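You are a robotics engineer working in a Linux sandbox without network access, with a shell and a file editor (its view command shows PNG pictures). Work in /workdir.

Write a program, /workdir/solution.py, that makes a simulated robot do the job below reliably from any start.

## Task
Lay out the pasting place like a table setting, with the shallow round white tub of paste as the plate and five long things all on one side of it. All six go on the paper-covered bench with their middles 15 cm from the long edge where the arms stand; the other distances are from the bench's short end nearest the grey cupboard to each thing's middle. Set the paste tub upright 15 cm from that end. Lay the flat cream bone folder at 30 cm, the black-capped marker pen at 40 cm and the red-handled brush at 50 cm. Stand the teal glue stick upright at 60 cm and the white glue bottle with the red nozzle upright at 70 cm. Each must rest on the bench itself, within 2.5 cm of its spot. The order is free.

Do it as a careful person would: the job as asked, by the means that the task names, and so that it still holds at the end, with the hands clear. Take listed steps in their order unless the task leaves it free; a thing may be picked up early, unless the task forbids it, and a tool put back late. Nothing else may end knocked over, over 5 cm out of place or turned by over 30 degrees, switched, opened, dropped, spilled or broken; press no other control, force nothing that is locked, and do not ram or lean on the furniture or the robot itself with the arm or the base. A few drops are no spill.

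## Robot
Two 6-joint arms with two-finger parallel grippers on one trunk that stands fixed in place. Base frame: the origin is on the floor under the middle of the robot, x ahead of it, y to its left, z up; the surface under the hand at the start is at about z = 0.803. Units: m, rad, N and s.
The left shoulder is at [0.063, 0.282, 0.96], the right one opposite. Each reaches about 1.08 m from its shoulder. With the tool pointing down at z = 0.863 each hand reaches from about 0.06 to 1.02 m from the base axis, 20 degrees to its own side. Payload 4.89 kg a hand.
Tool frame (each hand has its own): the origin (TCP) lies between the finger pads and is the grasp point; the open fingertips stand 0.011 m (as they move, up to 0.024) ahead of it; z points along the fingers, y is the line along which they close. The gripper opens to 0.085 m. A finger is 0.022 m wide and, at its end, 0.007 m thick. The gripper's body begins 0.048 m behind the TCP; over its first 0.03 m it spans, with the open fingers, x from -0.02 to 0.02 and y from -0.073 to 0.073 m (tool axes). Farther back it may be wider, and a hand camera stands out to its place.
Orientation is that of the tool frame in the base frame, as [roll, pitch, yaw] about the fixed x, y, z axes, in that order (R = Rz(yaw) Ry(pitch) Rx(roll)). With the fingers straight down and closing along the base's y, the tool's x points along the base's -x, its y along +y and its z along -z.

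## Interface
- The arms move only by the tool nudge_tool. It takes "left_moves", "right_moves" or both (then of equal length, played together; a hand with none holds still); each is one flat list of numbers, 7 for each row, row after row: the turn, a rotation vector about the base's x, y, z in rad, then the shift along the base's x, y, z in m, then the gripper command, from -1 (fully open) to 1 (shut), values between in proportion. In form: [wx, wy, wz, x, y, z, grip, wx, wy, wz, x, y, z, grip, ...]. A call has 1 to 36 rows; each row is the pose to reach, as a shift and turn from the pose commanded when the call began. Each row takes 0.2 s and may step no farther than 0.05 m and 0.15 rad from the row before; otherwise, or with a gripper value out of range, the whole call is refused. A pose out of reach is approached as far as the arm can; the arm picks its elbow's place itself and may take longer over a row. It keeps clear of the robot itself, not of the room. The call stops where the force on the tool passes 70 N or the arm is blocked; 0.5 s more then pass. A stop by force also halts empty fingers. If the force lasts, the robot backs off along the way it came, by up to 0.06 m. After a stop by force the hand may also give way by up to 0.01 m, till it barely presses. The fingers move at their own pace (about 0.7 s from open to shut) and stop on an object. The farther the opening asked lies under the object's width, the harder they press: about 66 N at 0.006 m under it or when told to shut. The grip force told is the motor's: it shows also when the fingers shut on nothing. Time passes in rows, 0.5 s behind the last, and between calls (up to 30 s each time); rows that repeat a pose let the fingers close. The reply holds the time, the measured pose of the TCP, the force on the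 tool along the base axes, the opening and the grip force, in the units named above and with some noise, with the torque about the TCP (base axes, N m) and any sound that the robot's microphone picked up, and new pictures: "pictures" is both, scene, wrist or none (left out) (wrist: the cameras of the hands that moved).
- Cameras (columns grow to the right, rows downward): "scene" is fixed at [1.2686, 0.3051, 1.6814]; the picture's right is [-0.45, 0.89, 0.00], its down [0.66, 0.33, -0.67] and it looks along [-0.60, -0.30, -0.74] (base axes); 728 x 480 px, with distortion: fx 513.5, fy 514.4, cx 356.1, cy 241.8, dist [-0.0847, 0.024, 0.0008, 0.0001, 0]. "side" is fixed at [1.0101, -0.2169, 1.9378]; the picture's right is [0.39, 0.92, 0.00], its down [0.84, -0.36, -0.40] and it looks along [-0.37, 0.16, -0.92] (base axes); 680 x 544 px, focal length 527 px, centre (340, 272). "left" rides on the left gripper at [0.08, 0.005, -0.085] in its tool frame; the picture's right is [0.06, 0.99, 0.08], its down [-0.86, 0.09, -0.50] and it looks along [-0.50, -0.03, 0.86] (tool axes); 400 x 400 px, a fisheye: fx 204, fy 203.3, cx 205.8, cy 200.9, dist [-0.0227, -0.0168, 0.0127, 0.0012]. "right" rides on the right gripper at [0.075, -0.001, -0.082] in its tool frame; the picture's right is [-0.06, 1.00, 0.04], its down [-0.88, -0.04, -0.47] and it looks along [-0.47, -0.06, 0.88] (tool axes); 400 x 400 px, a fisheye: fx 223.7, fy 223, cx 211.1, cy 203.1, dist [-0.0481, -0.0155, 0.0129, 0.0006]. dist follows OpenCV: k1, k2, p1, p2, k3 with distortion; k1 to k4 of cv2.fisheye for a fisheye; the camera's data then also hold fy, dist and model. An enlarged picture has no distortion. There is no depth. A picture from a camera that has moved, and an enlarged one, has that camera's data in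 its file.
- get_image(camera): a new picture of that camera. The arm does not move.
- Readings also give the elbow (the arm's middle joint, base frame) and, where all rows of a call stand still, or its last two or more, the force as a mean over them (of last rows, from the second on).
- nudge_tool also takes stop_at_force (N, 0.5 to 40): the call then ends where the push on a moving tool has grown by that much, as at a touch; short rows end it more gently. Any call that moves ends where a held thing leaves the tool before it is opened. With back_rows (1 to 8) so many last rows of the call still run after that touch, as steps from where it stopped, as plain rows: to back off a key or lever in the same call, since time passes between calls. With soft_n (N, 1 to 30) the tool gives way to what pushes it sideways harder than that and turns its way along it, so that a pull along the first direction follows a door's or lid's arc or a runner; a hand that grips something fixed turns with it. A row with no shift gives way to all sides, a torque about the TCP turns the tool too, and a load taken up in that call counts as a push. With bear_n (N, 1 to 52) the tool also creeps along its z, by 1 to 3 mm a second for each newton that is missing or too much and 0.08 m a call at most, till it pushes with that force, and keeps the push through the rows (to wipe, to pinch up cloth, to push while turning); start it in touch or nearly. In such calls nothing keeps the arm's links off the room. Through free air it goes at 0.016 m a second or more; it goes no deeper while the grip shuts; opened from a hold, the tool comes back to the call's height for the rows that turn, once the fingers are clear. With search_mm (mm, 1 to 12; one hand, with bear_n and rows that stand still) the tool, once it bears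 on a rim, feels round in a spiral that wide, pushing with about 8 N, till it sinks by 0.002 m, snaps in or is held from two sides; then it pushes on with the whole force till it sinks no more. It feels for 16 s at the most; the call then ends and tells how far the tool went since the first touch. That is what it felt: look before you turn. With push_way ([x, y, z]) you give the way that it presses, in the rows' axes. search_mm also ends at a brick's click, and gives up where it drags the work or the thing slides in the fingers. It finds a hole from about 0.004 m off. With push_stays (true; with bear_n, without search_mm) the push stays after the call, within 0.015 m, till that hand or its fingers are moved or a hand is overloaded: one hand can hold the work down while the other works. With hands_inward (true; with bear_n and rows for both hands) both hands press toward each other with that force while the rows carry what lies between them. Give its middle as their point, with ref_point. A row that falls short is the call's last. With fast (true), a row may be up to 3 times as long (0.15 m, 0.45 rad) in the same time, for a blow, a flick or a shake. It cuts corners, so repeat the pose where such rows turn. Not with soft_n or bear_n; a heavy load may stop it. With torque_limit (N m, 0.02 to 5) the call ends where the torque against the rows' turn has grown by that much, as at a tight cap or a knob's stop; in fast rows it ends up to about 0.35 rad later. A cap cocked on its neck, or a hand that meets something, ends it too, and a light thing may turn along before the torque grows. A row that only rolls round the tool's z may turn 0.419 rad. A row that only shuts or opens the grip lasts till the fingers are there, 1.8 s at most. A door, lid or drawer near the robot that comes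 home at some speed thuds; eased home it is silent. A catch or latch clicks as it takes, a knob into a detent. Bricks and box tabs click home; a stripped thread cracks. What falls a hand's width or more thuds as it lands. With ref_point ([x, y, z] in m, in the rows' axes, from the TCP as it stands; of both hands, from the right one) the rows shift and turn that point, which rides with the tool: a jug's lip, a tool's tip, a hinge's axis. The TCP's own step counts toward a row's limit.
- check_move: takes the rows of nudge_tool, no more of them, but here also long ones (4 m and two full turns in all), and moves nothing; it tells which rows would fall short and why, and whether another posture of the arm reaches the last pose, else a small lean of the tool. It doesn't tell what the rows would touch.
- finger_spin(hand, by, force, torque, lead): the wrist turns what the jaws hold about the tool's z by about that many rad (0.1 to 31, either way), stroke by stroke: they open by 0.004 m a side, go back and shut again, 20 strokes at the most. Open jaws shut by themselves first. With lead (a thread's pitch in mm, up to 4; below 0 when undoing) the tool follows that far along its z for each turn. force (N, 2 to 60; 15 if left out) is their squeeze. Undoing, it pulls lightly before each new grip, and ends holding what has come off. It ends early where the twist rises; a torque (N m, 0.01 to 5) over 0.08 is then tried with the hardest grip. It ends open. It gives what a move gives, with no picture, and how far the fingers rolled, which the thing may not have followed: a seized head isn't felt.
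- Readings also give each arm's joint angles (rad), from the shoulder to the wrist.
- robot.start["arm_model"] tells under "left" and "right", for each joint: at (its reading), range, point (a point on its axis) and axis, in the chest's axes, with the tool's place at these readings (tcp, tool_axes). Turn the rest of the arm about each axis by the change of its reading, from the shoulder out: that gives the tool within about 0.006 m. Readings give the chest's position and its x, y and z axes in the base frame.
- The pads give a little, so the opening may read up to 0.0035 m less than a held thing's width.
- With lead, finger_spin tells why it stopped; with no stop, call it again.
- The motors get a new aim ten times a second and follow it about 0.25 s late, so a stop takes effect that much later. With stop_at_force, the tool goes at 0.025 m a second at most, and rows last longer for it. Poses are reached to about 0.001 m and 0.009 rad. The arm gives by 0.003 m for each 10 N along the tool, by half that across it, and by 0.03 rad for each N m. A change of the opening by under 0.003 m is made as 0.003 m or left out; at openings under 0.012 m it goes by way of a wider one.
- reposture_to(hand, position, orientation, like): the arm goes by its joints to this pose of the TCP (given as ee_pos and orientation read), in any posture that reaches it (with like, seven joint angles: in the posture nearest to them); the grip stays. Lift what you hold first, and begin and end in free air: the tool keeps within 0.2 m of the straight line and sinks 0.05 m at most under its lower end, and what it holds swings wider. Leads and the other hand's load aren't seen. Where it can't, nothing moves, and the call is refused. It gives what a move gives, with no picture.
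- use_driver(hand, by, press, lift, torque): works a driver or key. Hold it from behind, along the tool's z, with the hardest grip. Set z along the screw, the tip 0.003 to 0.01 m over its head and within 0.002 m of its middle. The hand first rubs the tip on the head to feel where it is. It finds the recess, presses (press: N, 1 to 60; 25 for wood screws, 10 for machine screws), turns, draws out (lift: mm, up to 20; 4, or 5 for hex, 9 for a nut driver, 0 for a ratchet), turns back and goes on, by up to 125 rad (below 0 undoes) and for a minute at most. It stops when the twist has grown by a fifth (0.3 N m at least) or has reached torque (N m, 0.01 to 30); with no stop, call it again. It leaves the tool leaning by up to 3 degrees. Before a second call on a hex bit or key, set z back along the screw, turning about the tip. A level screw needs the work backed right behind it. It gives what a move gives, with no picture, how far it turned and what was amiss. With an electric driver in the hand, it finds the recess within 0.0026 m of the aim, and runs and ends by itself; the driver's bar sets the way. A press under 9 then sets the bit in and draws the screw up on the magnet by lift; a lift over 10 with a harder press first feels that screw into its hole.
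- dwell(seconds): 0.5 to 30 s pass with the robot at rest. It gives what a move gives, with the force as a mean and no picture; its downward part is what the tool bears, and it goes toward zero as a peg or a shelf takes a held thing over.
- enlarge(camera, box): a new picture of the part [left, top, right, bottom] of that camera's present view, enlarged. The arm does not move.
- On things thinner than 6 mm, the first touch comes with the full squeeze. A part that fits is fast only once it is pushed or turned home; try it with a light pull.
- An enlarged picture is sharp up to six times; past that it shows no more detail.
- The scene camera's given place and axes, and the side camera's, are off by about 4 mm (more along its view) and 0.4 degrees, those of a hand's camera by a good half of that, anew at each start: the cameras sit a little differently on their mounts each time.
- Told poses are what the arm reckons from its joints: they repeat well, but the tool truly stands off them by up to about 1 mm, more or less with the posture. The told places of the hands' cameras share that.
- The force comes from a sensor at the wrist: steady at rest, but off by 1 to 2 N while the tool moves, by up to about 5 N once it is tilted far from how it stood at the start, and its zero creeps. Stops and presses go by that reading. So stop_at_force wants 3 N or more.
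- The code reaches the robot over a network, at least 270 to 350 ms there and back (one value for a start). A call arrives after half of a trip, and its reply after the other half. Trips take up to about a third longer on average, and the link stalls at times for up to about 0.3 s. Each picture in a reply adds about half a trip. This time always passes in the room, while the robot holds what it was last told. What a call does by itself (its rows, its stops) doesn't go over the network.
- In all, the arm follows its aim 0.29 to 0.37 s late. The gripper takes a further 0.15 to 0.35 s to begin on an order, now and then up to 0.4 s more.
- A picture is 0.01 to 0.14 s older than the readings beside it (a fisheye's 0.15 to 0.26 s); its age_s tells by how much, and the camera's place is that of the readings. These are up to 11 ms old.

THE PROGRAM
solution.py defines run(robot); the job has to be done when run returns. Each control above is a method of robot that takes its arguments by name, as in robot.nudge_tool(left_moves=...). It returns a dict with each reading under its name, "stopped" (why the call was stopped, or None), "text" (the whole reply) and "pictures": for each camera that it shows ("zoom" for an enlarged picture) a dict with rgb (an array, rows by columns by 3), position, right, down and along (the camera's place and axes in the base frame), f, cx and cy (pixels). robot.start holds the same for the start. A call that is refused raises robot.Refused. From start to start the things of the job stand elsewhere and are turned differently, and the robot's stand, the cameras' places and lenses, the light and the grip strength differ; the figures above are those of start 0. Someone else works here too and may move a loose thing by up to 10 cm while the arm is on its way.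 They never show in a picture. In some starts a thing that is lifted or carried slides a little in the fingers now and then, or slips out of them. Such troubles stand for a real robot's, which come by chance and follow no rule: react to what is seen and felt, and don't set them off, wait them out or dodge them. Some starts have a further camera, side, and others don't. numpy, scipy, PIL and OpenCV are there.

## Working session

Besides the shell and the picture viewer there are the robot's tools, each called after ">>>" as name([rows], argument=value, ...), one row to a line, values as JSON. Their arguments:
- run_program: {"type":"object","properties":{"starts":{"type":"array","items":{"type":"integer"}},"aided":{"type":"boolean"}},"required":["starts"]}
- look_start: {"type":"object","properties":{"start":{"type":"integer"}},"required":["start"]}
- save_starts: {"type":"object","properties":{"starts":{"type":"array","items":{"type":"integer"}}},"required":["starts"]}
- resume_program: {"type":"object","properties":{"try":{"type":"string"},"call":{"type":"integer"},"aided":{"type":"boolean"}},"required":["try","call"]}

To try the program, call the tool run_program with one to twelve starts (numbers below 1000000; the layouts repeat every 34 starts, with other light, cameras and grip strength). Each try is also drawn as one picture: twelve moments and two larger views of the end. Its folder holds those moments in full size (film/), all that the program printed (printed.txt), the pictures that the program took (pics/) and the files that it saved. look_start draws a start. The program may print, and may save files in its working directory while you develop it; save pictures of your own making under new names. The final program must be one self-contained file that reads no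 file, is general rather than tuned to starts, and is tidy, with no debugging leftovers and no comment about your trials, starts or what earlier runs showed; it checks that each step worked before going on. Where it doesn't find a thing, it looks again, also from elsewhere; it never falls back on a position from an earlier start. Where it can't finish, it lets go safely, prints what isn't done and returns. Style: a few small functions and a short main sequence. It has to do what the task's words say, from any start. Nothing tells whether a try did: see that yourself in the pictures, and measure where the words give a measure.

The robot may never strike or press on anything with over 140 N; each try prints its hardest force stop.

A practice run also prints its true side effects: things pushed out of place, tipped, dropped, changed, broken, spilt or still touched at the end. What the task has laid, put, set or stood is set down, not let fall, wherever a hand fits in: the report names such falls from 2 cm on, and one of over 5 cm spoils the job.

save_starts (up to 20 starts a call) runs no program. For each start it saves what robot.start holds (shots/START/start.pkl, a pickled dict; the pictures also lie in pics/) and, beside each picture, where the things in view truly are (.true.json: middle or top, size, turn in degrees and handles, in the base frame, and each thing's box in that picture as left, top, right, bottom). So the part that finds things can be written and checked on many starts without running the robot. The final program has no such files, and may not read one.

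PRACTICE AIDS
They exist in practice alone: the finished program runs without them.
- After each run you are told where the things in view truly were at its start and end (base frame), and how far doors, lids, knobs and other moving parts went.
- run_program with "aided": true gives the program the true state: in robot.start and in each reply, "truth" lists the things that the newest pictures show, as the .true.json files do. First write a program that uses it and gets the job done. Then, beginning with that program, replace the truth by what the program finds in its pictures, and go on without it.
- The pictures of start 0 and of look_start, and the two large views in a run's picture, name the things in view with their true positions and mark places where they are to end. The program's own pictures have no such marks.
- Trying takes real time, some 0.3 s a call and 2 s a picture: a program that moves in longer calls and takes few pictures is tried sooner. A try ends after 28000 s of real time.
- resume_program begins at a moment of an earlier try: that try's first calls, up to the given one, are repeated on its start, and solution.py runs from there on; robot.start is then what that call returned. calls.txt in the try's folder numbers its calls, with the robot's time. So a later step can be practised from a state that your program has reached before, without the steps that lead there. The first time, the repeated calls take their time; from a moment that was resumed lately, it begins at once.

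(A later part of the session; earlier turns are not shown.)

>>> run_program(starts=[5000,5001,5002,5003,5004,5005,5006,5007,5008,5009,5010,5011])

```text
start 5000: the program ran to its end; ended at 357 s after 168 calls; force stops 0; side effects: none; picture: runs/016_start5000/film.png
truly, at the start (base frame, m): paste tub middle [0.615, 0.186, 0.811], turned 134.0 degrees; bare bench strip top [0.513, -0.135, 0.791], turned 91.0 degrees; bone folder middle [0.812, -0.008, 0.794], turned -172.0 degrees; marker pen middle [0.679, -0.052, 0.8], turned 86.0 degrees; paste brush middle [0.769, 0.068, 0.799], turned 165.0 degrees; glue stick middle [0.606, -0.155, 0.839], turned -147.0 degrees; glue bottle middle [0.432, -0.322, 0.878], turned -101.0 degrees; tape roll middle [0.789, -0.267, 0.863], turned to 0.0 degrees (shut 0.0, open 360.0); tape strip end middle [0.87, -0.268, 0.873], turned -1.0 degrees; tape dispenser middle [0.821, -0.268, 0.838], turned -1.0 degrees; tape strip middle [0.9, -0.269, 0.874], turned -1.0 degrees; blank wall middle [0.738, -0.468, 0.792], turned to 0.0 degrees (shut 0.0, open 90.0); blank wall middle [0.82, -0.423, 0.792], turned to 0.0 degrees (shut 0.0, open 90.0); greyboard blank middle [0.801, -0.487, 0.792], turned 73.0 degrees; blank wall middle [0.782, -0.55, 0.792], turned to 0.0 degrees (shut 0.0, open 90.0); masking tape roll middle [0.823, 0.374, 0.836], turned 147.0 degrees
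truly, at the end (base frame, m): paste tub middle [0.528, 0.337, 0.811], turned 133.0 degrees; bare bench strip top [0.513, -0.135, 0.791], turned 91.0 degrees; bone folder middle [0.532, 0.186, 0.794], turned -179.0 degrees; marker pen middle [0.534, 0.084, 0.8], turned 1.0 degrees; paste brush middle [0.535, -0.014, 0.799], turned -178.0 degrees; glue stick middle [0.538, -0.115, 0.839], turned -146.0 degrees; glue bottle middle [0.541, -0.217, 0.878], turned -100.0 degrees
truly, parts that move: tape roll turns from 0 (shut) to 360 (open) degrees: 0 at the start, 0 to 0 on the way, 0 at the end; blank wall turns from 0 (shut) to 90 (open) degrees: 0 at the start, 0 to 0 on the way, 0 at the end; blank wall turns from 0 (shut) to 90 (open) degrees: 0 at the start, 0 to 0 on the way, 0 at the end; blank wall turns from 0 (shut) to 90 (open) degrees: 0 at the start, 0 to 0 on the way, 0 at the end; blank wall turns from 0 (shut) to 90 (open) degrees: 0 at the start, 0 to 0 on the way, 0 at the end; blank wall turns from 0 (shut) to 90 (open) degrees: 0 at the start, 0 to 0 on the way, 0 at the end
All six things are in place.

start 5001: the program ran to its end; ended at 500 s after 238 calls; force stops 0; side effects: none; picture: runs/016_start5001/film.png
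truly, at the start (base frame, m): paste tub middle [0.667, 0.32, 0.825], turned -59.0 degrees; bare bench strip top [0.505, -0.12, 0.804], turned 85.0 degrees; bone folder middle [0.763, 0.071, 0.807], turned 179.0 degrees; marker pen middle [0.745, -0.084, 0.814], turned 80.0 degrees; paste brush middle [0.786, 0.15, 0.813], turned -177.0 degrees; glue stick middle [0.884, -0.198, 0.853], turned 152.0 degrees; glue bottle middle [0.584, -0.246, 0.892], turned 1.0 degrees; tape roll middle [0.764, -0.284, 0.877], turned to 0.0 degrees (shut 0.0, open 360.0); tape dispenser middle [0.796, -0.288, 0.852], turned -7.0 degrees; tape strip end middle [0.844, -0.294, 0.887], turned -7.0 degrees; blank wall middle [0.666, -0.416, 0.805], turned to 0.0 degrees (shut 0.0, open 90.0); tape strip middle [0.874, -0.298, 0.887], turned -7.0 degrees; greyboard blank middle [0.69, -0.477, 0.805], turned 111.0 degrees; blank wall middle [0.628, -0.501, 0.805], turned to 0.0 degrees (shut 0.0, open 90.0); blank wall middle [0.752, -0.454, 0.805], turned to 0.0 degrees (shut 0.0, open 90.0)
truly, at the end (base frame, m): paste tub middle [0.572, 0.346, 0.825], turned -67.0 degrees; bare bench strip top [0.505, -0.12, 0.804], turned 85.0 degrees; bone folder middle [0.558, 0.197, 0.807], turned 175.0 degrees; marker pen middle [0.547, 0.097, 0.814], turned -5.0 degrees; paste brush middle [0.536, -0.002, 0.813], turned 175.0 degrees; glue stick middle [0.53, -0.103, 0.853], turned 162.0 degrees; glue bottle middle [0.521, -0.201, 0.892], turned 21.0 degrees
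truly, parts that move: tape roll turns from 0 (shut) to 360 (open) degrees: 0 at the start, 0 to 0 on the way, 0 at the end; blank wall turns from 0 (shut) to 90 (open) degrees: 0 at the start, 0 to 0 on the way, 0 at the end; blank wall turns from 0 (shut) to 90 (open) degrees: 0 at the start, 0 to 0 on the way, 0 at the end; blank wall turns from 0 (shut) to 90 (open) degrees: 0 at the start, 0 to 0 on the way, 0 at the end; blank wall turns from 0 (shut) to 90 (open) degrees: 0 at the start, 0 to 0 on the way, 0 at the end; blank wall turns from 0 (shut) to 90 (open) degrees: 0 at the start, 0 to 0 on the way, 0 at the end
Looking again: something is in the way of the paste brush.
Looking again: the glue bottle slipped out of the fingers.
All six things are in place.

start 5002: the program ran to its end; ended at 345 s after 167 calls; force stops 0; side effects: none; picture: runs/016_start5002/film.png
truly, at the start (base frame, m): paste tub middle [0.784, 0.336, 0.82], turned 72.0 degrees; bare bench strip top [0.56, -0.168, 0.8], turned 84.0 degrees; bone folder middle [0.665, 0.0, 0.803], turned 174.0 degrees; marker pen middle [0.636, -0.11, 0.809], turned 68.0 degrees; paste brush middle [0.844, 0.086, 0.808], turned 163.0 degrees; glue stick middle [0.88, -0.241, 0.848], turned -143.0 degrees; glue bottle middle [0.636, -0.484, 0.887], turned 53.0 degrees; tape roll middle [0.817, -0.335, 0.872], turned to 0.0 degrees (shut 0.0, open 360.0); tape strip end middle [0.897, -0.347, 0.882], turned -8.0 degrees; tape dispenser middle [0.849, -0.34, 0.847], turned -8.0 degrees; blank wall middle [0.764, -0.495, 0.801], turned to 0.0 degrees (shut 0.0, open 90.0); tape strip middle [0.927, -0.351, 0.883], turned -8.0 degrees; masking tape roll middle [0.917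, 0.308, 0.845], turned 91.0 degrees; greyboard blank middle [0.792, -0.555, 0.801], turned 25.0 degrees; blank wall middle [0.732, -0.583, 0.801], turned to 0.0 degrees (shut 0.0, open 90.0); blank wall middle [0.852, -0.527, 0.801], turned to 0.0 degrees (shut 0.0, open 90.0)
truly, at the end (base frame, m): paste tub middle [0.633, 0.297, 0.82], turned 62.0 degrees; bare bench strip top [0.56, -0.168, 0.8], turned 84.0 degrees; bone folder middle [0.619, 0.147, 0.803], turned 173.0 degrees; marker pen middle [0.606, 0.046, 0.809], turned -6.0 degrees; paste brush middle [0.595, -0.052, 0.808], turned 174.0 degrees; glue stick middle [0.586, -0.15, 0.848], turned -134.0 degrees; glue bottle middle [0.576, -0.249, 0.887], turned 77.0 degrees
truly, parts that move: tape roll turns from 0 (shut) to 360 (open) degrees: 0 at the start, 0 to 0 on the way, 0 at the end; blank wall turns from 0 (shut) to 90 (open) degrees: 0 at the start, 0 to 0 on the way, 0 at the end; blank wall turns from 0 (shut) to 90 (open) degrees: 0 at the start, 0 to 0 on the way, 0 at the end; blank wall turns from 0 (shut) to 90 (open) degrees: 0 at the start, 0 to 0 on the way, 0 at the end; blank wall turns from 0 (shut) to 90 (open) degrees: 0 at the start, 0 to 0 on the way, 0 at the end; kitchen scale tare button slides from 0 (shut) to 2 (open) mm: -0 at the start, -0 to -0 on the way, -0 at the end; blank wall turns from 0 (shut) to 90 (open) degrees: 0 at the start, 0 to 0 on the way, 0 at the end
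All six things are in place.

start 5003: the program ran to its end; ended at 571 s after 265 calls; force stops 0; side effects: none; picture: runs/016_start5003/film.png
truly, at the start (base frame, m): paste tub middle [0.743, 0.275, 0.83], turned -157.0 degrees; bare bench strip top [0.533, -0.144, 0.81], turned 89.0 degrees; bone folder middle [0.682, 0.09, 0.813], turned 179.0 degrees; marker pen middle [0.699, -0.056, 0.819], turned 79.0 degrees; paste brush middle [0.894, 0.117, 0.818], turned 163.0 degrees; glue stick middle [0.822, -0.144, 0.858], turned 104.0 degrees; glue bottle middle [0.569, -0.296, 0.897], turned 39.0 degrees; tape roll middle [0.803, -0.288, 0.882], turned to 0.0 degrees (shut 0.0, open 360.0); tape dispenser middle [0.835, -0.29, 0.857], turned -3.0 degrees; blank wall middle [0.758, -0.449, 0.81], turned to 0.0 degrees (shut 0.0, open 90.0); tape strip end middle [0.884, -0.293, 0.892], turned -3.0 degrees
truly, at the end (base frame, m): paste tub middle [0.569, 0.327, 0.83], turned -154.0 degrees; bare bench strip top [0.533, -0.144, 0.81], turned 89.0 degrees; bone folder middle [0.565, 0.176, 0.813], turned 178.0 degrees; marker pen middle [0.562, 0.075, 0.819], turned -1.0 degrees; paste brush middle [0.559, -0.024, 0.818], turned 179.0 degrees; glue stick middle [0.558, -0.125, 0.858], turned 117.0 degrees; glue bottle middle [0.563, -0.224, 0.897], turned 91.0 degrees
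truly, parts that move: tape roll turns from 0 (shut) to 360 (open) degrees: 0 at the start, 0 to 0 on the way, -0 at the end; blank wall turns from 0 (shut) to 90 (open) degrees: 0 at the start, 0 to 0 on the way, 0 at the end; blank wall turns from 0 (shut) to 90 (open) degrees: 0 at the start, 0 to 0 on the way, 0 at the end; blank wall turns from 0 (shut) to 90 (open) degrees: 0 at the start, 0 to 0 on the way, 0 at the end; blank wall turns from 0 (shut) to 90 (open) degrees: 0 at the start, 0 to 0 on the way, 0 at the end; blank wall turns from 0 (shut) to 90 (open) degrees: 0 at the start, 0 to 0 on the way, 0 at the end
Looking again: the paste tub slipped out of the fingers.
Looking again: the glue bottle slipped out of the fingers.
All six things are in place.

start 5004: the program ran to its end; ended at 569 s after 279 calls; force stops 0; side effects: none; picture: runs/016_start5004/film.png
truly, at the start (base frame, m): paste tub middle [0.687, 0.099, 0.826], turned 10.0 degrees; bare bench strip top [0.531, -0.193, 0.805], turned 84.0 degrees; bone folder middle [0.713, -0.079, 0.808], turned 161.0 degrees; marker pen middle [0.655, -0.2, 0.814], turned 92.0 degrees; paste brush middle [0.879, -0.003, 0.814], turned -170.0 degrees; glue stick middle [0.715, -0.241, 0.854], turned -74.0 degrees; glue bottle middle [0.515, -0.338, 0.893], turned -2.0 degrees; tape roll middle [0.789, -0.358, 0.877], turned to 0.0 degrees (shut 0.0, open 360.0); blank wall middle [0.678, -0.49, 0.806], turned to 0.0 degrees (shut 0.0, open 90.0); tape dispenser middle [0.821, -0.362, 0.852], turned -8.0 degrees; tape strip end middle [0.869, -0.369, 0.888], turned -8.0 degrees; blank wall middle [0.634, -0.573, 0.806], turned to 0.0 degrees (shut 0.0, open 90.0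); greyboard blank middle [0.698, -0.553, 0.806], turned 107.0 degrees
truly, at the end (base frame, m): paste tub middle [0.602, 0.273, 0.826], turned 17.0 degrees; bare bench strip top [0.531, -0.193, 0.805], turned 84.0 degrees; bone folder middle [0.59, 0.123, 0.808], turned 175.0 degrees; marker pen middle [0.577, 0.025, 0.813], turned 175.0 degrees; paste brush middle [0.566, -0.076, 0.814], turned 174.0 degrees; glue stick middle [0.559, -0.176, 0.854], turned -65.0 degrees; glue bottle middle [0.543, -0.28, 0.893], turned -8.0 degrees
truly, parts that move: tape roll turns from 0 (shut) to 360 (open) degrees: 0 at the start, 0 to 0 on the way, 0 at the end; blank wall turns from 0 (shut) to 90 (open) degrees: 0 at the start, 0 to 0 on the way, 0 at the end; blank wall turns from 0 (shut) to 90 (open) degrees: 0 at the start, 0 to 0 on the way, 0 at the end; blank wall turns from 0 (shut) to 90 (open) degrees: 0 at the start, 0 to 0 on the way, 0 at the end; blank wall turns from 0 (shut) to 90 (open) degrees: 0 at the start, 0 to 0 on the way, 0 at the end; blank wall turns from 0 (shut) to 90 (open) degrees: 0 at the start, 0 to 0 on the way, 0 at the end
Looking again: the marker pen slipped out of the fingers.
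Looking again: something is in the way of the paste brush.
Looking again: the paste brush slipped out of the fingers.
All six things are in place.

start 5005: the program ran to its end; ended at 397 s after 198 calls; force stops 0; side effects: none; picture: runs/016_start5005/film.png
truly, at the start (base frame, m): paste tub middle [0.627, 0.466, 0.819], turned -21.0 degrees; bare bench strip top [0.491, -0.074, 0.799], turned 93.0 degrees; bone folder middle [0.728, 0.099, 0.801], turned -171.0 degrees; marker pen middle [0.804, -0.048, 0.808], turned 73.0 degrees; paste brush middle [0.807, 0.187, 0.807], turned -164.0 degrees; glue stick middle [0.651, -0.073, 0.847], turned 98.0 degrees; glue bottle middle [0.463, -0.382, 0.886], turned 131.0 degrees; tape roll middle [0.771, -0.199, 0.871], turned to 0.0 degrees (shut 0.0, open 360.0); tape strip end middle [0.852, -0.198, 0.881], turned 1.0 degrees; tape dispenser middle [0.803, -0.198, 0.846], turned 1.0 degrees; tape strip middle [0.882, -0.197, 0.881], turned 1.0 degrees; blank wall middle [0.7, -0.37, 0.799], turned to 0.0 degrees (shut 0.0, open 90.0); blank wall middle [0.769, -0.307, 0.799], turned to 0.0 degrees (shut 0.0, open 90.0); masking tape roll middle [0.883, 0.389, 0.843], turned 152.0 degrees; masking tape roll middle [0.884, 0.387, 0.813], turned 122.0 degrees; greyboard blank middle [0.766, -0.374, 0.799], turned 87.0 degrees
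truly, at the end (base frame, m): paste tub middle [0.492, 0.399, 0.819], turned -19.0 degrees; bare bench strip top [0.491, -0.074, 0.799], turned 93.0 degrees; bone folder middle [0.501, 0.248, 0.801], turned -177.0 degrees; marker pen middle [0.505, 0.146, 0.808], turned 3.0 degrees; paste brush middle [0.509, 0.048, 0.807], turned -177.0 degrees; glue stick middle [0.515, -0.052, 0.847], turned 101.0 degrees; glue bottle middle [0.52, -0.152, 0.886], turned 134.0 degrees
truly, parts that move: tape roll turns from 0 (shut) to 360 (open) degrees: 0 at the start, 0 to 0 on the way, 0 at the end; blank wall turns from 0 (shut) to 90 (open) degrees: 0 at the start, 0 to 0 on the way, 0 at the end; blank wall turns from 0 (shut) to 90 (open) degrees: 0 at the start, 0 to 0 on the way, 0 at the end; blank wall turns from 0 (shut) to 90 (open) degrees: 0 at the start, 0 to 0 on the way, 0 at the end; blank wall turns from 0 (shut) to 90 (open) degrees: 0 at the start, 0 to 0 on the way, 0 at the end; blank wall turns from 0 (shut) to 90 (open) degrees: 0 at the start, 0 to 0 on the way, 0 at the end
Looking again: something is in the way of the paste brush.
All six things are in place.

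start 5006: the program ran to its end; ended at 670 s after 313 calls; force stops 0; side effects: none; picture: runs/016_start5006/film.png
truly, at the start (base frame, m): paste tub middle [0.576, 0.339, 0.825], turned 66.0 degrees; bare bench strip top [0.564, -0.044, 0.804], turned 92.0 degrees; bone folder middle [0.814, 0.161, 0.807], turned 174.0 degrees; marker pen middle [0.933, 0.02, 0.813], turned 87.0 degrees; paste brush middle [0.805, 0.253, 0.813], turned 166.0 degrees; glue stick middle [0.698, -0.241, 0.853], turned 77.0 degrees; glue bottle middle [0.535, -0.431, 0.892], turned -62.0 degrees; tape roll middle [0.841, -0.175, 0.876], turned to 0.0 degrees (shut 0.0, open 360.0); masking tape roll middle [0.852, 0.492, 0.849], turned 100.0 degrees; masking tape roll middle [0.852, 0.49, 0.819], turned 70.0 degrees; blank wall middle [0.797, -0.299, 0.805], turned to 0.0 degrees (shut 0.0, open 90.0); tape dispenser middle [0.873, -0.176, 0.851], turned 0.0 degrees; tape strip end middle [0.922, -0.176, 0.887], turned 0.0 degrees; blank wall middle [0.767, -0.388, 0.805], turned to 0.0 degrees (shut 0.0, open 90.0)
truly, at the end (base frame, m): paste tub middle [0.578, 0.427, 0.825], turned 68.0 degrees; bare bench strip top [0.564, -0.044, 0.804], turned 92.0 degrees; bone folder middle [0.58, 0.276, 0.807], turned -178.0 degrees; marker pen middle [0.583, 0.174, 0.813], turned 1.0 degrees; paste brush middle [0.583, 0.075, 0.813], turned -178.0 degrees; glue stick middle [0.587, -0.023, 0.853], turned 79.0 degrees; glue bottle middle [0.591, -0.122, 0.892], turned -42.0 degrees
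truly, parts that move: tape roll turns from 0 (shut) to 360 (open) degrees: 0 at the start, 0 to 0 on the way, 0 at the end; blank wall turns from 0 (shut) to 90 (open) degrees: 0 at the start, 0 to 0 on the way, 0 at the end; blank wall turns from 0 (shut) to 90 (open) degrees: 0 at the start, 0 to 0 on the way, 0 at the end; blank wall turns from 0 (shut) to 90 (open) degrees: 0 at the start, 0 to 0 on the way, 0 at the end; blank wall turns from 0 (shut) to 90 (open) degrees: 0 at the start, 0 to 0 on the way, 0 at the end; blank wall turns from 0 (shut) to 90 (open) degrees: 0 at the start, 0 to 0 on the way, 0 at the end
Looking again: the bone folder slipped out of the fingers.
Looking again: the marker pen slipped out of the fingers.
Looking again: the marker pen slipped out of the fingers.
All six things are in place.

start 5007: the program ran to its end; ended at 413 s after 202 calls; force stops 0; side effects: none; picture: runs/016_start5007/film.png
truly, at the start (base frame, m): paste tub middle [0.546, 0.446, 0.824], turned 127.0 degrees; bare bench strip top [0.505, -0.092, 0.804], turned 88.0 degrees; bone folder middle [0.686, 0.06, 0.806], turned 170.0 degrees; marker pen middle [0.548, -0.002, 0.813], turned 88.0 degrees; paste brush middle [0.797, 0.159, 0.812], turned -165.0 degrees; glue stick middle [0.763, -0.095, 0.852], turned -1.0 degrees; glue bottle middle [0.599, -0.358, 0.891], turned -113.0 degrees; tape roll middle [0.772, -0.242, 0.876], turned to 0.0 degrees (shut 0.0, open 360.0); tape strip end middle [0.853, -0.248, 0.886], turned -4.0 degrees; tape dispenser middle [0.804, -0.244, 0.851], turned -4.0 degrees; tape strip middle [0.883, -0.25, 0.886], turned -4.0 degrees; blank wall middle [0.756, -0.355, 0.804], turned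 to 0.0 degrees (shut 0.0, open 90.0); blank wall middle [0.691, -0.422, 0.804], turned to 0.0 degrees (shut 0.0, open 90.0); greyboard blank middle [0.757, -0.421, 0.804], turned 91.0 degrees; blank wall middle [0.823, -0.42, 0.804], turned to 0.0 degrees (shut 0.0, open 90.0); part-used tape roll middle [0.94, -0.109, 0.818], turned 131.0 degrees
truly, at the end (base frame, m): paste tub middle [0.55, 0.38, 0.824], turned 125.0 degrees; bare bench strip top [0.505, -0.092, 0.804], turned 88.0 degrees; bone folder middle [0.544, 0.227, 0.806], turned 178.0 degrees; marker pen middle [0.537, 0.129, 0.813], turned 178.0 degrees; paste brush middle [0.533, 0.028, 0.812], turned 178.0 degrees; glue stick middle [0.53, -0.073, 0.852], turned 12.0 degrees; glue bottle middle [0.526, -0.172, 0.891], turned -100.0 degrees; grey cord middle [0.558, -0.713, 0.805]
truly, parts that move: tape roll turns from 0 (shut) to 360 (open) degrees: 0 at the start, 0 to 0 on the way, 0 at the end; blank wall turns from 0 (shut) to 90 (open) degrees: 0 at the start, 0 to 0 on the way, 0 at the end; blank wall turns from 0 (shut) to 90 (open) degrees: 0 at the start, 0 to 0 on the way, 0 at the end; blank wall turns from 0 (shut) to 90 (open) degrees: 0 at the start, 0 to 0 on the way, 0 at the end; blank wall turns from 0 (shut) to 90 (open) degrees: 0 at the start, 0 to 0 on the way, 0 at the end; blank wall turns from 0 (shut) to 90 (open) degrees: 0 at the start, 0 to 0 on the way, 0 at the end
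Looking again: the paste tub has moved.
All six things are in place.

start 5008: the program ran to its end; ended at 429 s after 205 calls; force stops 0; side effects: none; picture: runs/016_start5008/film.png
truly, at the start (base frame, m): paste tub middle [0.682, 0.288, 0.827], turned -6.0 degrees; bare bench strip top [0.49, -0.141, 0.806], turned 83.0 degrees; bone folder middle [0.669, 0.044, 0.809], turned 164.0 degrees; marker pen middle [0.812, -0.074, 0.815], turned 67.0 degrees; paste brush middle [0.765, 0.128, 0.815], turned -171.0 degrees; glue stick middle [0.614, -0.215, 0.855], turned 147.0 degrees; glue bottle middle [0.401, -0.259, 0.894], turned -90.0 degrees; tape roll middle [0.745, -0.31, 0.879], turned to 0.0 degrees (shut 0.0, open 360.0); tape strip end middle [0.825, -0.322, 0.889], turned -9.0 degrees; tape dispenser middle [0.776, -0.315, 0.854], turned -9.0 degrees; blank wall middle [0.695, -0.403, 0.807], turned to 0.0 degrees (shut 0.0, open 90.0); tape strip middle [0.855, -0.327, 0.889], turned -9.0 degrees; greyboard blank middle [0.725, -0.462, 0.807], turned 117.0 degrees; blank wall middle [0.666, -0.492, 0.807], turned to 0.0 degrees (shut 0.0, open 90.0); blank wall middle [0.784, -0.432, 0.807], turned to 0.0 degrees (shut 0.0, open 90.0); blank wall middle [0.755, -0.521, 0.807], turned to 0.0 degrees (shut 0.0, open 90.0)
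truly, at the end (base frame, m): paste tub middle [0.568, 0.325, 0.827], turned -16.0 degrees; bare bench strip top [0.49, -0.141, 0.806], turned 83.0 degrees; bone folder middle [0.552, 0.175, 0.809], turned 173.0 degrees; marker pen middle [0.54, 0.074, 0.815], turned -7.0 degrees; paste brush middle [0.527, -0.023, 0.815], turned 173.0 degrees; glue stick middle [0.517, -0.123, 0.855], turned 155.0 degrees; glue bottle middle [0.505, -0.223, 0.894], turned -82.0 degrees
truly, parts that move: tape roll turns from 0 (shut) to 360 (open) degrees: 0 at the start, 0 to 0 on the way, 0 at the end; blank wall turns from 0 (shut) to 90 (open) degrees: 0 at the start, 0 to 0 on the way, 0 at the end; blank wall turns from 0 (shut) to 90 (open) degrees: 0 at the start, 0 to 0 on the way, 0 at the end; blank wall turns from 0 (shut) to 90 (open) degrees: 0 at the start, 0 to 0 on the way, 0 at the end; blank wall turns from 0 (shut) to 90 (open) degrees: 0 at the start, 0 to 0 on the way, 0 at the end; blank wall turns from 0 (shut) to 90 (open) degrees: 0 at the start, 0 to 0 on the way, 0 at the end
Looking again: the paste brush slipped out of the fingers.
All six things are in place.

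start 5009: the program ran to its end; ended at 339 s after 170 calls; force stops 0; side effects: none; picture: runs/016_start5009/film.png
truly, at the start (base frame, m): paste tub middle [0.557, 0.434, 0.823], turned -3.0 degrees; bare bench strip top [0.563, -0.077, 0.803], turned 90.0 degrees; bone folder middle [0.723, 0.079, 0.806], turned 164.0 degrees; marker pen middle [0.678, -0.04, 0.812], turned 92.0 degrees; paste brush middle [0.821, 0.222, 0.811], turned -164.0 degrees; glue stick middle [0.654, -0.212, 0.851], turned 34.0 degrees; glue bottle middle [0.512, -0.248, 0.89], turned -54.0 degrees; tape roll middle [0.835, -0.217, 0.875], turned to 0.0 degrees (shut 0.0, open 360.0); blank wall middle [0.679, -0.383, 0.803], turned to 0.0 degrees (shut 0.0, open 90.0); tape dispenser middle [0.867, -0.219, 0.85], turned -2.0 degrees; blank wall middle [0.764, -0.343, 0.803], turned to 0.0 degrees (shut 0.0, open 90.0); tape strip end middle [0.916, -0.221, 0.885], turned -2.0 degrees
truly, at the end (base frame, m): paste tub middle [0.591, 0.394, 0.823], turned -4.0 degrees; bare bench strip top [0.563, -0.077, 0.803], turned 90.0 degrees; bone folder middle [0.591, 0.243, 0.806], turned -180.0 degrees; marker pen middle [0.587, 0.144, 0.812], turned 180.0 degrees; paste brush middle [0.585, 0.043, 0.811], turned 180.0 degrees; glue stick middle [0.586, -0.057, 0.851], turned 48.0 degrees; glue bottle middle [0.588, -0.158, 0.89], turned -55.0 degrees
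truly, parts that move: tape roll turns from 0 (shut) to 360 (open) degrees: 0 at the start, 0 to 0 on the way, 0 at the end; blank wall turns from 0 (shut) to 90 (open) degrees: 0 at the start, 0 to 0 on the way, 0 at the end; blank wall turns from 0 (shut) to 90 (open) degrees: 0 at the start, 0 to 0 on the way, 0 at the end; blank wall turns from 0 (shut) to 90 (open) degrees: 0 at the start, 0 to 0 on the way, 0 at the end; blank wall turns from 0 (shut) to 90 (open) degrees: 0 at the start, 0 to 0 on the way, 0 at the end; blank wall turns from 0 (shut) to 90 (open) degrees: 0 at the start, 0 to 0 on the way, 0 at the end
All six things are in place.

start 5010: the program ran to its end; ended at 420 s after 205 calls; force stops 0; side effects: none; picture: runs/016_start5010/film.png
truly, at the start (base frame, m): paste tub middle [0.651, 0.286, 0.827], turned -116.0 degrees; bare bench strip top [0.509, -0.148, 0.807], turned 85.0 degrees; bone folder middle [0.759, 0.02, 0.81], turned -175.0 degrees; marker pen middle [0.906, -0.039, 0.816], turned 98.0 degrees; paste brush middle [0.787, 0.128, 0.816], turned -171.0 degrees; glue stick middle [0.637, -0.181, 0.856], turned 79.0 degrees; glue bottle middle [0.586, -0.413, 0.895], turned 101.0 degrees; tape roll middle [0.767, -0.313, 0.879], turned to 0.0 degrees (shut 0.0, open 360.0); blank wall middle [0.685, -0.429, 0.808], turned to 0.0 degrees (shut 0.0, open 90.0); tape strip end middle [0.848, -0.323, 0.89], turned -7.0 degrees; tape dispenser middle [0.799, -0.317, 0.854], turned -7.0 degrees; tape strip middle [0.877, -0.327, 0.89], turned -7.0 degrees; greyboard blank middle [0.72, -0.485, 0.808], turned 122.0 degrees; blank wall middle [0.664, -0.52, 0.808], turned to 0.0 degrees (shut 0.0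, open 90.0); blank wall middle [0.776, -0.45, 0.808], turned to 0.0 degrees (shut 0.0, open 90.0); masking tape roll middle [0.909, 0.288, 0.852], turned -174.0 degrees
truly, at the end (base frame, m): paste tub middle [0.581, 0.319, 0.827], turned -119.0 degrees; bare bench strip top [0.509, -0.148, 0.807], turned 85.0 degrees; bone folder middle [0.565, 0.169, 0.81], turned 174.0 degrees; marker pen middle [0.553, 0.07, 0.817], turned 175.0 degrees; paste brush middle [0.543, -0.031, 0.816], turned 175.0 degrees; glue stick middle [0.535, -0.13, 0.856], turned 88.0 degrees; glue bottle middle [0.526, -0.231, 0.895], turned 111.0 degrees
truly, parts that move: tape roll turns from 0 (shut) to 360 (open) degrees: 0 at the start, 0 to 0 on the way, 0 at the end; blank wall turns from 0 (shut) to 90 (open) degrees: 0 at the start, 0 to 0 on the way, 0 at the end; blank wall turns from 0 (shut) to 90 (open) degrees: 0 at the start, 0 to 0 on the way, 0 at the end; blank wall turns from 0 (shut) to 90 (open) degrees: 0 at the start, 0 to 0 on the way, 0 at the end; blank wall turns from 0 (shut) to 90 (open) degrees: 0 at the start, 0 to 0 on the way, 0 at the end; blank wall turns from 0 (shut) to 90 (open) degrees: 0 at the start, 0 to 0 on the way, 0 at the end
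Looking again: the fingers did not take the marker pen.
All six things are in place.

start 5011: the program ran to its end; ended at 422 s after 205 calls; force stops 0; side effects: none; picture: runs/016_start5011/film.png
truly, at the start (base frame, m): paste tub middle [0.554, 0.506, 0.829], turned -125.0 degrees; bare bench strip top [0.536, -0.045, 0.809], turned 92.0 degrees; bone folder middle [0.665, 0.112, 0.812], turned -178.0 degrees; marker pen middle [0.639, 0.016, 0.818], turned 96.0 degrees; paste brush middle [0.775, 0.212, 0.817], turned -178.0 degrees; glue stick middle [0.772, -0.047, 0.857], turned 171.0 degrees; glue bottle middle [0.641, -0.362, 0.896], turned 128.0 degrees; tape roll middle [0.814, -0.173, 0.881], turned to 0.0 degrees (shut 0.0, open 360.0); blank wall middle [0.753, -0.306, 0.81], turned to 0.0 degrees (shut 0.0, open 90.0); tape dispenser middle [0.846, -0.173, 0.856], turned 0.0 degrees; tape strip end middle [0.895, -0.173, 0.891], turned 0.0 degrees; greyboard blank middle [0.811, -0.338, 0.81], turned 61.0 degrees; blank wall middle [0.843, -0.28, 0.81], turned to 0.0 degrees (shut 0.0, open 90.0); blank wall middle [0.779, -0.396, 0.81], turned to 0.0 degrees (shut 0.0, open 90.0); tape strip middle [0.925, -0.173, 0.892], turned 0.0 degrees
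truly, at the end (base frame, m): paste tub middle [0.543, 0.427, 0.829], turned -122.0 degrees; bare bench strip top [0.536, -0.045, 0.809], turned 92.0 degrees; bone folder middle [0.547, 0.275, 0.812], turned -178.0 degrees; marker pen middle [0.547, 0.176, 0.818], turned -177.0 degrees; paste brush middle [0.553, 0.076, 0.817], turned -177.0 degrees; glue stick middle [0.558, -0.024, 0.857], turned 174.0 degrees; glue bottle middle [0.563, -0.124, 0.896], turned 130.0 degrees
truly, parts that move: tape roll turns from 0 (shut) to 360 (open) degrees: 0 at the start, 0 to 0 on the way, 0 at the end; blank wall turns from 0 (shut) to 90 (open) degrees: 0 at the start, 0 to 0 on the way, 0 at the end; blank wall turns from 0 (shut) to 90 (open) degrees: 0 at the start, 0 to 0 on the way, 0 at the end; blank wall turns from 0 (shut) to 90 (open) degrees: 0 at the start, 0 to 0 on the way, 0 at the end; blank wall turns from 0 (shut) to 90 (open) degrees: 0 at the start, 0 to 0 on the way, 0 at the end; blank wall turns from 0 (shut) to 90 (open) degrees: 0 at the start, 0 to 0 on the way, 0 at the end
Looking again: the paste brush slipped out of the fingers.
All six things are in place.
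```

```bash
cd /workdir; ls runs/016_start5001; ls runs/016_start5001/film | head -20; cat runs/016_start5001/printed.txt; grep -c . runs/016_start5001/calls.txt; head -5 runs/016_start5001/calls.txt | cut -c1-200
```

```text
calls.txt
film
film.png
pics
printed.txt
solution.py
00_0s.png
01_27s.png
02_66s.png
03_89s.png
04_114s.png
05_137s.png
06_175s.png
07_220s.png
08_276s.png
09_344s.png
10_412s.png
11_500s.png
Looking again: something is in the way of the paste brush.
Looking again: the glue bottle slipped out of the fingers.
All six things are in place.
238
1 3.3 s nudge_tool
2 5.9 s nudge_tool
3 6.3 s enlarge
4 9.5 s nudge_tool
5 9.9 s enlarge
```

View /workdir/runs/016_start5004/film.png

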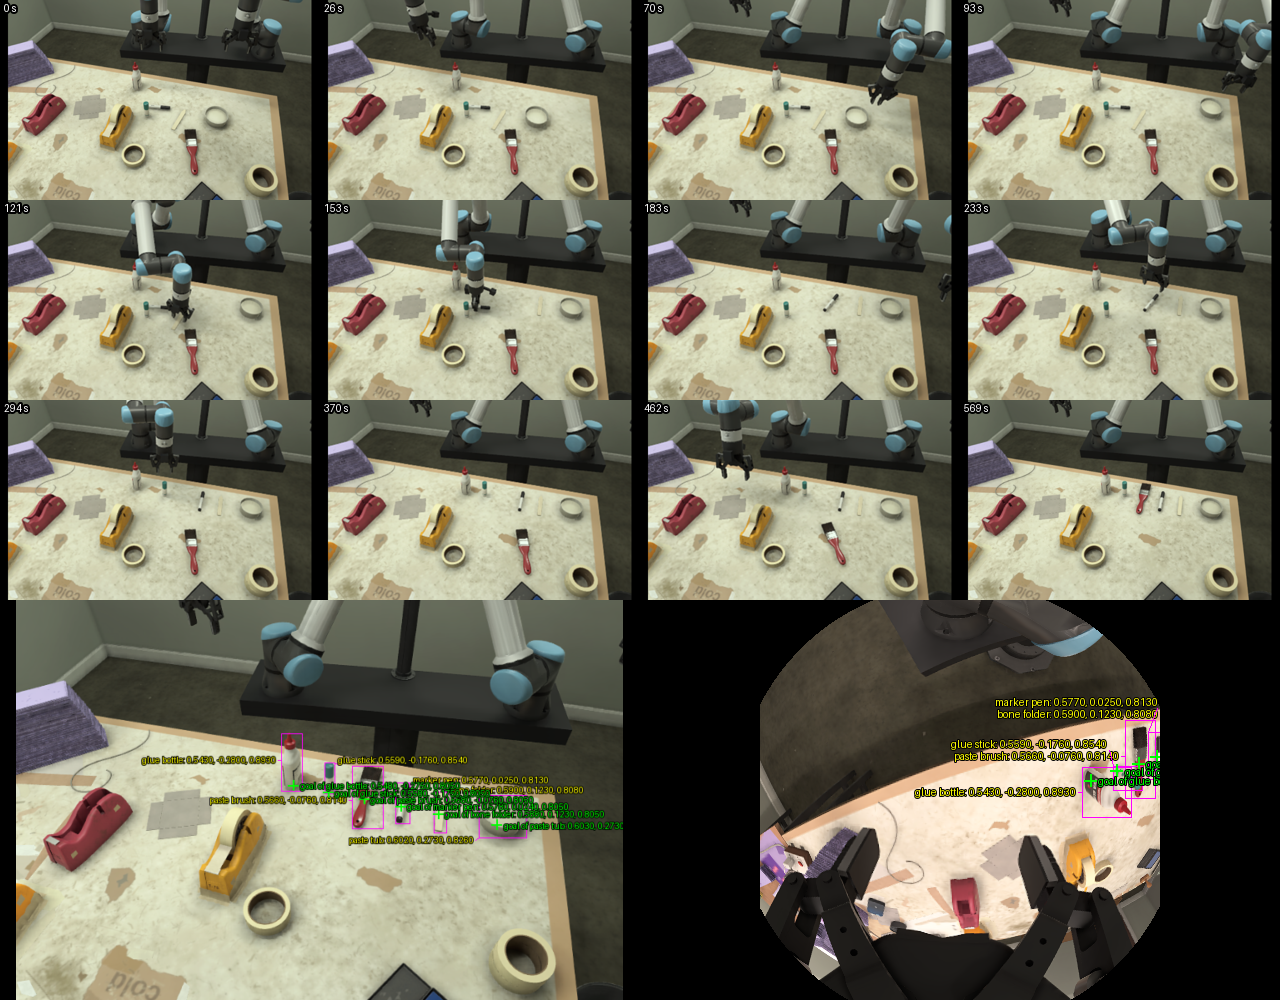

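```bash
cd /workdir; cat > dev/measure.py <<'EOF'
import sys, numpy as np
D=[0.15,0.3,0.4,0.5,0.6,0.7]
H=[0.0205,0.003,0.009,0.0085,0.0485,0.0875]
for line in sys.stdin:
    v=line.split()
    if not v: continue
    n=v[0]; v=np.array(v[1:],float)
    top=v[:3]; yaw=np.radians(v[3]); e=np.array([np.cos(yaw),np.sin(yaw)]); u=np.array([e[1],-e[0]])
    p=v[4:].reshape(6,3)
    err=[np.linalg.norm(q[:2]-(top[:2]+0.025*u+(0.62-d)*e))*1000 for q,d in zip(p,D)]
    print(n,np.round(err,1),'dz',np.round((p[:,2]-top[2]-H)*1000))
EOF
python dev/measure.py <<'EOF'
5000 0.513 -0.135 0.791 91 0.528 0.337 0.811 0.532 0.186 0.794 0.534 0.084 0.8 0.535 -0.014 0.799 0.538 -0.115 0.839 0.541 -0.217 0.878
5001 0.505 -0.12 0.804 85 0.572 0.346 0.825 0.558 0.197 0.807 0.547 0.097 0.814 0.536 -0.002 0.813 0.53 -0.103 0.853 0.521 -0.201 0.892
5002 0.56 -0.168 0.8 84 0.633 0.297 0.82 0.619 0.147 0.803 0.606 0.046 0.809 0.595 -0.052 0.808 0.586 -0.15 0.848 0.576 -0.249 0.887
5003 0.533 -0.144 0.81 89 0.569 0.327 0.83 0.565 0.176 0.813 0.562 0.075 0.819 0.559 -0.024 0.818 0.558 -0.125 0.858 0.563 -0.224 0.897
5004 0.531 -0.193 0.805 84 0.602 0.273 0.826 0.59 0.123 0.808 0.577 0.025 0.813 0.566 -0.076 0.814 0.559 -0.176 0.854 0.543 -0.28 0.893
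5005 0.491 -0.074 0.799 93 0.492 0.399 0.819 0.501 0.248 0.801 0.505 0.146 0.808 0.509 0.048 0.807 0.515 -0.052 0.847 0.52 -0.152 0.886
5006 0.564 -0.044 0.804 92 0.578 0.427 0.825 0.58 0.276 0.807 0.583 0.174 0.813 0.583 0.075 0.813 0.587 -0.023 0.853 0.591 -0.122 0.892
5007 0.505 -0.092 0.804 88 0.55 0.38 0.824 0.544 0.227 0.806 0.537 0.129 0.813 0.533 0.028 0.812 0.53 -0.073 0.852 0.526 -0.172 0.891
5008 0.49 -0.141 0.806 83 0.568 0.325 0.827 0.552 0.175 0.809 0.54 0.074 0.815 0.527 -0.023 0.815 0.517 -0.123 0.855 0.505 -0.223 0.894
5009 0.563 -0.077 0.803 90 0.591 0.394 0.823 0.591 0.243 0.806 0.587 0.144 0.812 0.585 0.043 0.811 0.586 -0.057 0.851 0.588 -0.158 0.89
5010 0.509 -0.148 0.807 85 0.581 0.319 0.827 0.565 0.169 0.81 0.553 0.07 0.817 0.543 -0.031 0.816 0.535 -0.13 0.856 0.526 -0.231 0.895
5011 0.536 -0.045 0.809 92 0.543 0.427 0.829 0.547 0.275 0.812 0.547 0.176 0.818 0.553 0.076 0.817 0.558 -0.024 0.857 0.563 -0.124 0.896
EOF
cat src/z_trace.py; ls runs/016_start5005/pics | head -80 | tr '\n' ' '
```

```text
5000 [2.4 0.7 1.4 1.1 0.6 2.9] dz [-0.  0.  0. -0. -1. -1.]
5001 [1.1 0.4 2.1 4.4 1.8 2.1] dz [0. 0. 1. 0. 0. 0.]
5002 [1.  0.9 2.9 2.5 1.2 1.3] dz [-1.  0.  0. -0. -1. -1.]
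5003 [3.2 1.5 0.6 1.2 0.7 6.4] dz [-1. -0. -0. -1. -1. -1.]
5004 [3.2 0.8 2.6 2.4 1.1 6.6] dz [ 0.  0. -1.  0.  0.  0.]
5005 [2.4 2.1 1.1 1.1 0.7 0.6] dz [-1. -1.  0. -0. -1. -1.]
5006 [5.4 2.3 3.2 2.5 1.3 1.3] dz [ 0.  0. -0.  0.  0.  0.]
5007 [4.8 2.8 2.1 1.5 0.7 1.4] dz [-1. -1. -0. -0. -1. -1.]
5008 [4.8 2.3 1.7 3.1 1.2 0.5] dz [ 0.  0. -0.  0.  0.  0.]
5009 [3.2 3.  1.4 3.  2.  1. ] dz [-1.  0.  0. -0. -1. -1.]
5010 [6.2 3.2 1.  1.4 0.7 1.5] dz [-1.  0.  1.  0.  0.  0.]
5011 [2.1 2.9 6.3 3.8 2.3 0.8] dz [-1.  0. -0. -1. -1. -1.]


import time as _time, pickle as _pk
np.set_printoptions(precision=3,suppress=True,linewidth=200)
_LOG=[]; _SHOTS=[]; _TRUTH={}; _SC=[]
def _wrap(owner,name,after):
    f=owner[name] if isinstance(owner,dict) else getattr(owner,name)
    def g(*a,**k):
        t=_time.process_time(); r=f(*a,**k); after(r,_time.process_time()-t,*a); return r
    owner.__setitem__(name,g) if isinstance(owner,dict) else setattr(owner,name,g)
_G=globals()
def _plan(p,t,site):
    _G['_CUR']=p.thing.name
    print('PLAN' if is_near(p.arm.pose,backed_off(p.pick,HOVER)) else 'goto',p.thing.name,p.arm.name,'cost %.2f'%p.cost,'grip',p.grip.point,'open %.3f'%p.opening,p.pick,p.place,'cpu %.1f'%t)
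_wrap(_G,'next_plan',_plan)
_wrap(_G,'plan_route',lambda r,t,site,plan: print('  lift %.3f'%(r[1][2]-plan.pick[2]),'legs',len(r)-1,'cpu %.1f'%t,end=' '))
_wrap(_G,'pinch',lambda r,t,plan,z: print('pick dz %.4f w %.4f'%(plan.arm.pose[2]-plan.pick[2],plan.arm.width),end=' '))
_wrap(_G,'set_down',lambda r,t,plan,place: print('set dz %.4f w %.4f'%(plan.arm.pose[2]-place[2],plan.arm.width)))
_cand=candidates
def candidates(*a):
    _G['_C']=list(_cand(*a)); return _C
_wrap(_G,'find_thing',lambda r,t,*a: _SC.append([c for c in _C if c[1] is r][0] if r else (lambda c:(min(c[0],.549),c[1]))(max(_C,key=lambda c:c[0]))))
def _view(r,t,self,camera,picture,arms,correction):
    p=dict(picture); p['rgb']=cv2.imencode('.png',p['rgb'])[1]; _SHOTS.append((camera,p,[(a.pose,a.width) for a in arms]))
_wrap(View,'__init__',_view)
def _seen(kind,t,site):
    def one(s,th):
        e=' e%.0f'%(1000*np.linalg.norm(th.xy-_TRUTH[th.name]['centre'][:2])) if th.name in _TRUTH else '(%.3f,%.3f)'%tuple(th.xy)
        return '%s%s %.2f%s'%(th.name.split()[1],'_LYING'*(th.name in STANDING_CUES and not th.standing),s,e)
    print('   ',kind,'|',' | '.join(one(*x) for x in _SC),'cpu %.1f'%t,'call',_G['_N'])
    _LOG.append((kind,list(_SHOTS),dict(_TRUTH))); _SHOTS.clear(); _SC.clear()
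_wrap(Site,'survey',lambda r,t,site:_seen('survey',t,site))
_wrap(Site,'look',lambda r,t,site,arm,*a:_seen(('near ' if arm.width<.083 else '')+_CUR,t,site))
_N=0
class _Spy:
    def __init__(self,robot): self.r=robot
    def __getattr__(self,k):
        v=getattr(self.r,k)
        if k not in('enlarge','nudge_tool'): return v
        def g(**kw):
            r=v(**kw); _G['_N']+=1
            for t in r.get('truth') or []: _TRUTH[t['name']]=t
            if r['stopped'] and 'stop_at_force' not in kw: print('STOP',_N,r['stopped'])
            return r
        return g
_run=run
def run(robot):
    import io,contextlib
    t=_time.time(); buf=io.StringIO()
    try:
        with contextlib.redirect_stdout(buf): _run(_Spy(robot))
    finally:
        open('trace.txt','w').write(buf.getvalue()); _pk.dump(_LOG,open('log.pkl','wb'))
        print('real %.0f s'%(_time.time()-t),buf.getvalue().splitlines()[-1:])
000_left.json 000_left.png 000_right.json 000_right.png 000_scene.json 000_scene.png 000_side.json 000_side.png 004_zoom.json 004_zoom.png 006_zoom.json 006_zoom.png 009_zoom.json 009_zoom.png 011_zoom.json 011_zoom.png 014_zoom.json 014_zoom.png 018_zoom.json 018_zoom.png 020_zoom.json 020_zoom.png 023_zoom.json 023_zoom.png 025_zoom.json 025_zoom.png 028_zoom.json 028_zoom.png 030_zoom.json 030_zoom.png 031_zoom.json 031_zoom.png 034_zoom.json 034_zoom.png 035_zoom.json 035_zoom.png 036_zoom.json 036_zoom.png 040_zoom.json 040_zoom.png 042_zoom.json 042_zoom.png 043_zoom.json 043_zoom.png 052_zoom.json 052_zoom.png 053_zoom.json 053_zoom.png 054_zoom.json 054_zoom.png 057_zoom.json 057_zoom.png 058_zoom.json 058_zoom.png 059_zoom.json 059_zoom.png 063_zoom.json 063_zoom.png 064_zoom.json 064_zoom.png 065_zoom.json 065_zoom.png 077_zoom.json 077_zoom.png 078_zoom.json 078_zoom.png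 079_zoom.json 079_zoom.png 082_zoom.json 082_zoom.png 083_zoom.json 083_zoom.png 084_zoom.json 084_zoom.png 093_zoom.json 093_zoom.png 095_zoom.json 095_zoom.png 097_zoom.json 097_zoom.png 
```

View /workdir/runs/016_start5005/film.png

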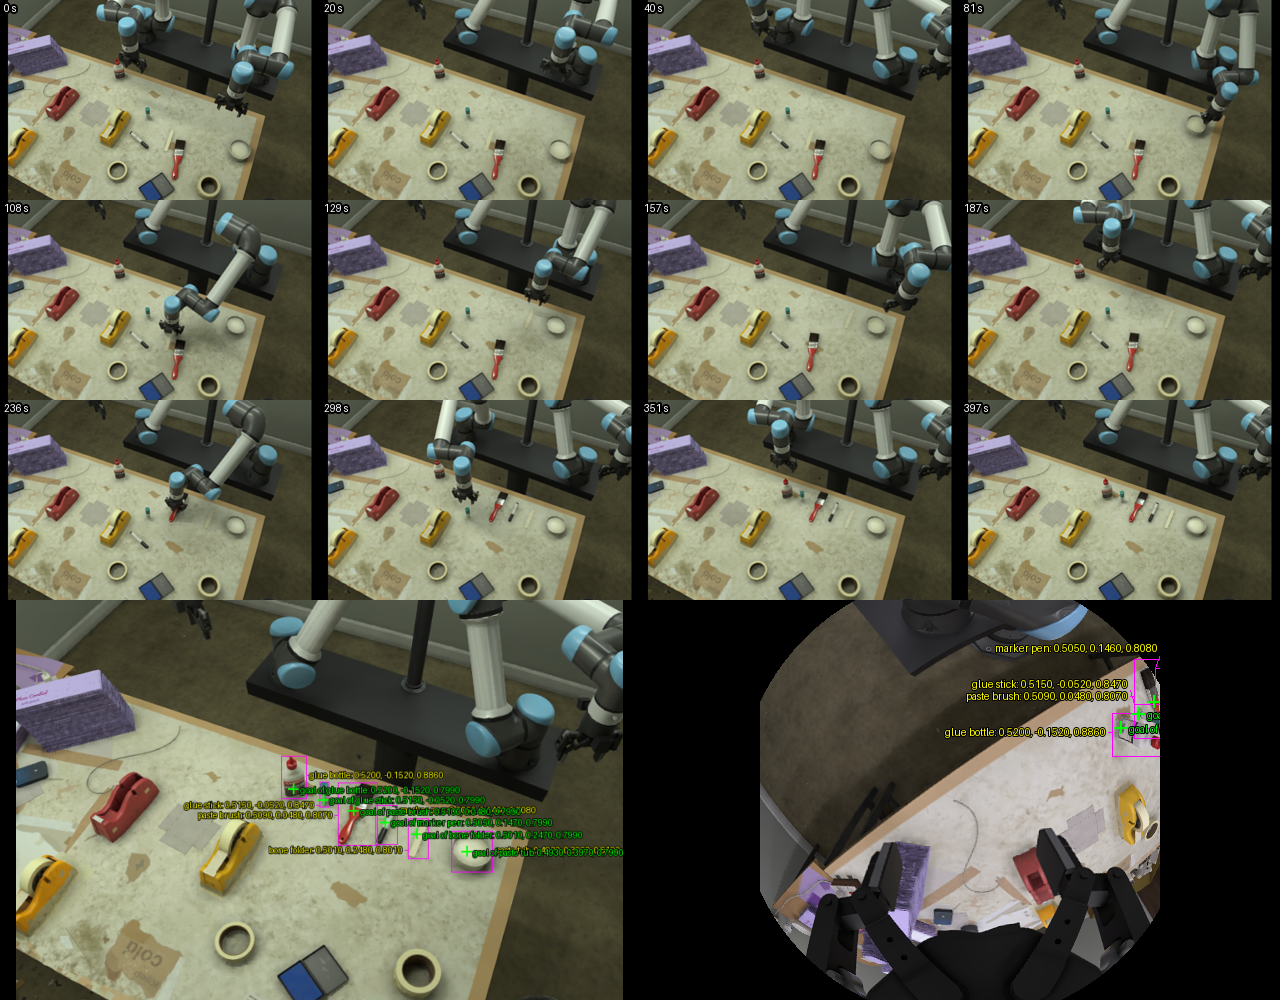

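```bash
cd /workdir; sed -n 76,96p runs/016_start5005/calls.txt; python - <<'EOF'
from PIL import Image
import glob,json
d='runs/016_start5005/pics/'
fs=sorted(glob.glob(d+'*_zoom.png'))
big=[f for f in fs if Image.open(f).size[0]!=Image.open(f).size[1]]
print([f[-12:-9] for f in big][:30])
a=Image.open(d+'083_zoom.png'); 
n=[f for f in big if int(f[-12:-9])>84][1]; b=Image.open(n); print(n,a.size,b.size)
w,h=a.size
out=Image.new('RGB',(2*w,h)); out.paste(a,(0,0)); out.paste(b,(w,0)); out.save('out/cmp5005.png')
EOF
```

```text
76 160.5 s enlarge
77 163.6 s nudge_tool
78 163.8 s enlarge
79 167.5 s nudge_tool
80 167.8 s enlarge
81 171.1 s nudge_tool
82 171.4 s enlarge
83 174.3 s nudge_tool
84 176.8 s nudge_tool
85 177.1 s enlarge
86 180.2 s nudge_tool
87 180.5 s enlarge
88 183.5 s nudge_tool
89 183.8 s enlarge
90 187.5 s nudge_tool
91 187.8 s enlarge
92 191.1 s nudge_tool
93 191.3 s enlarge
94 194.2 s nudge_tool
95 194.5 s enlarge
96 195.2 s enlarge
['030', '031', '034', '035', '040', '042', '052', '053', '057', '058', '063', '064', '077', '078', '082', '083', '117', '118', '121', '122', '126', '127', '139', '140', '145', '146', '151', '152', '163', '164']
runs/016_start5005/pics/118_zoom.png (680, 544) (680, 544)
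```

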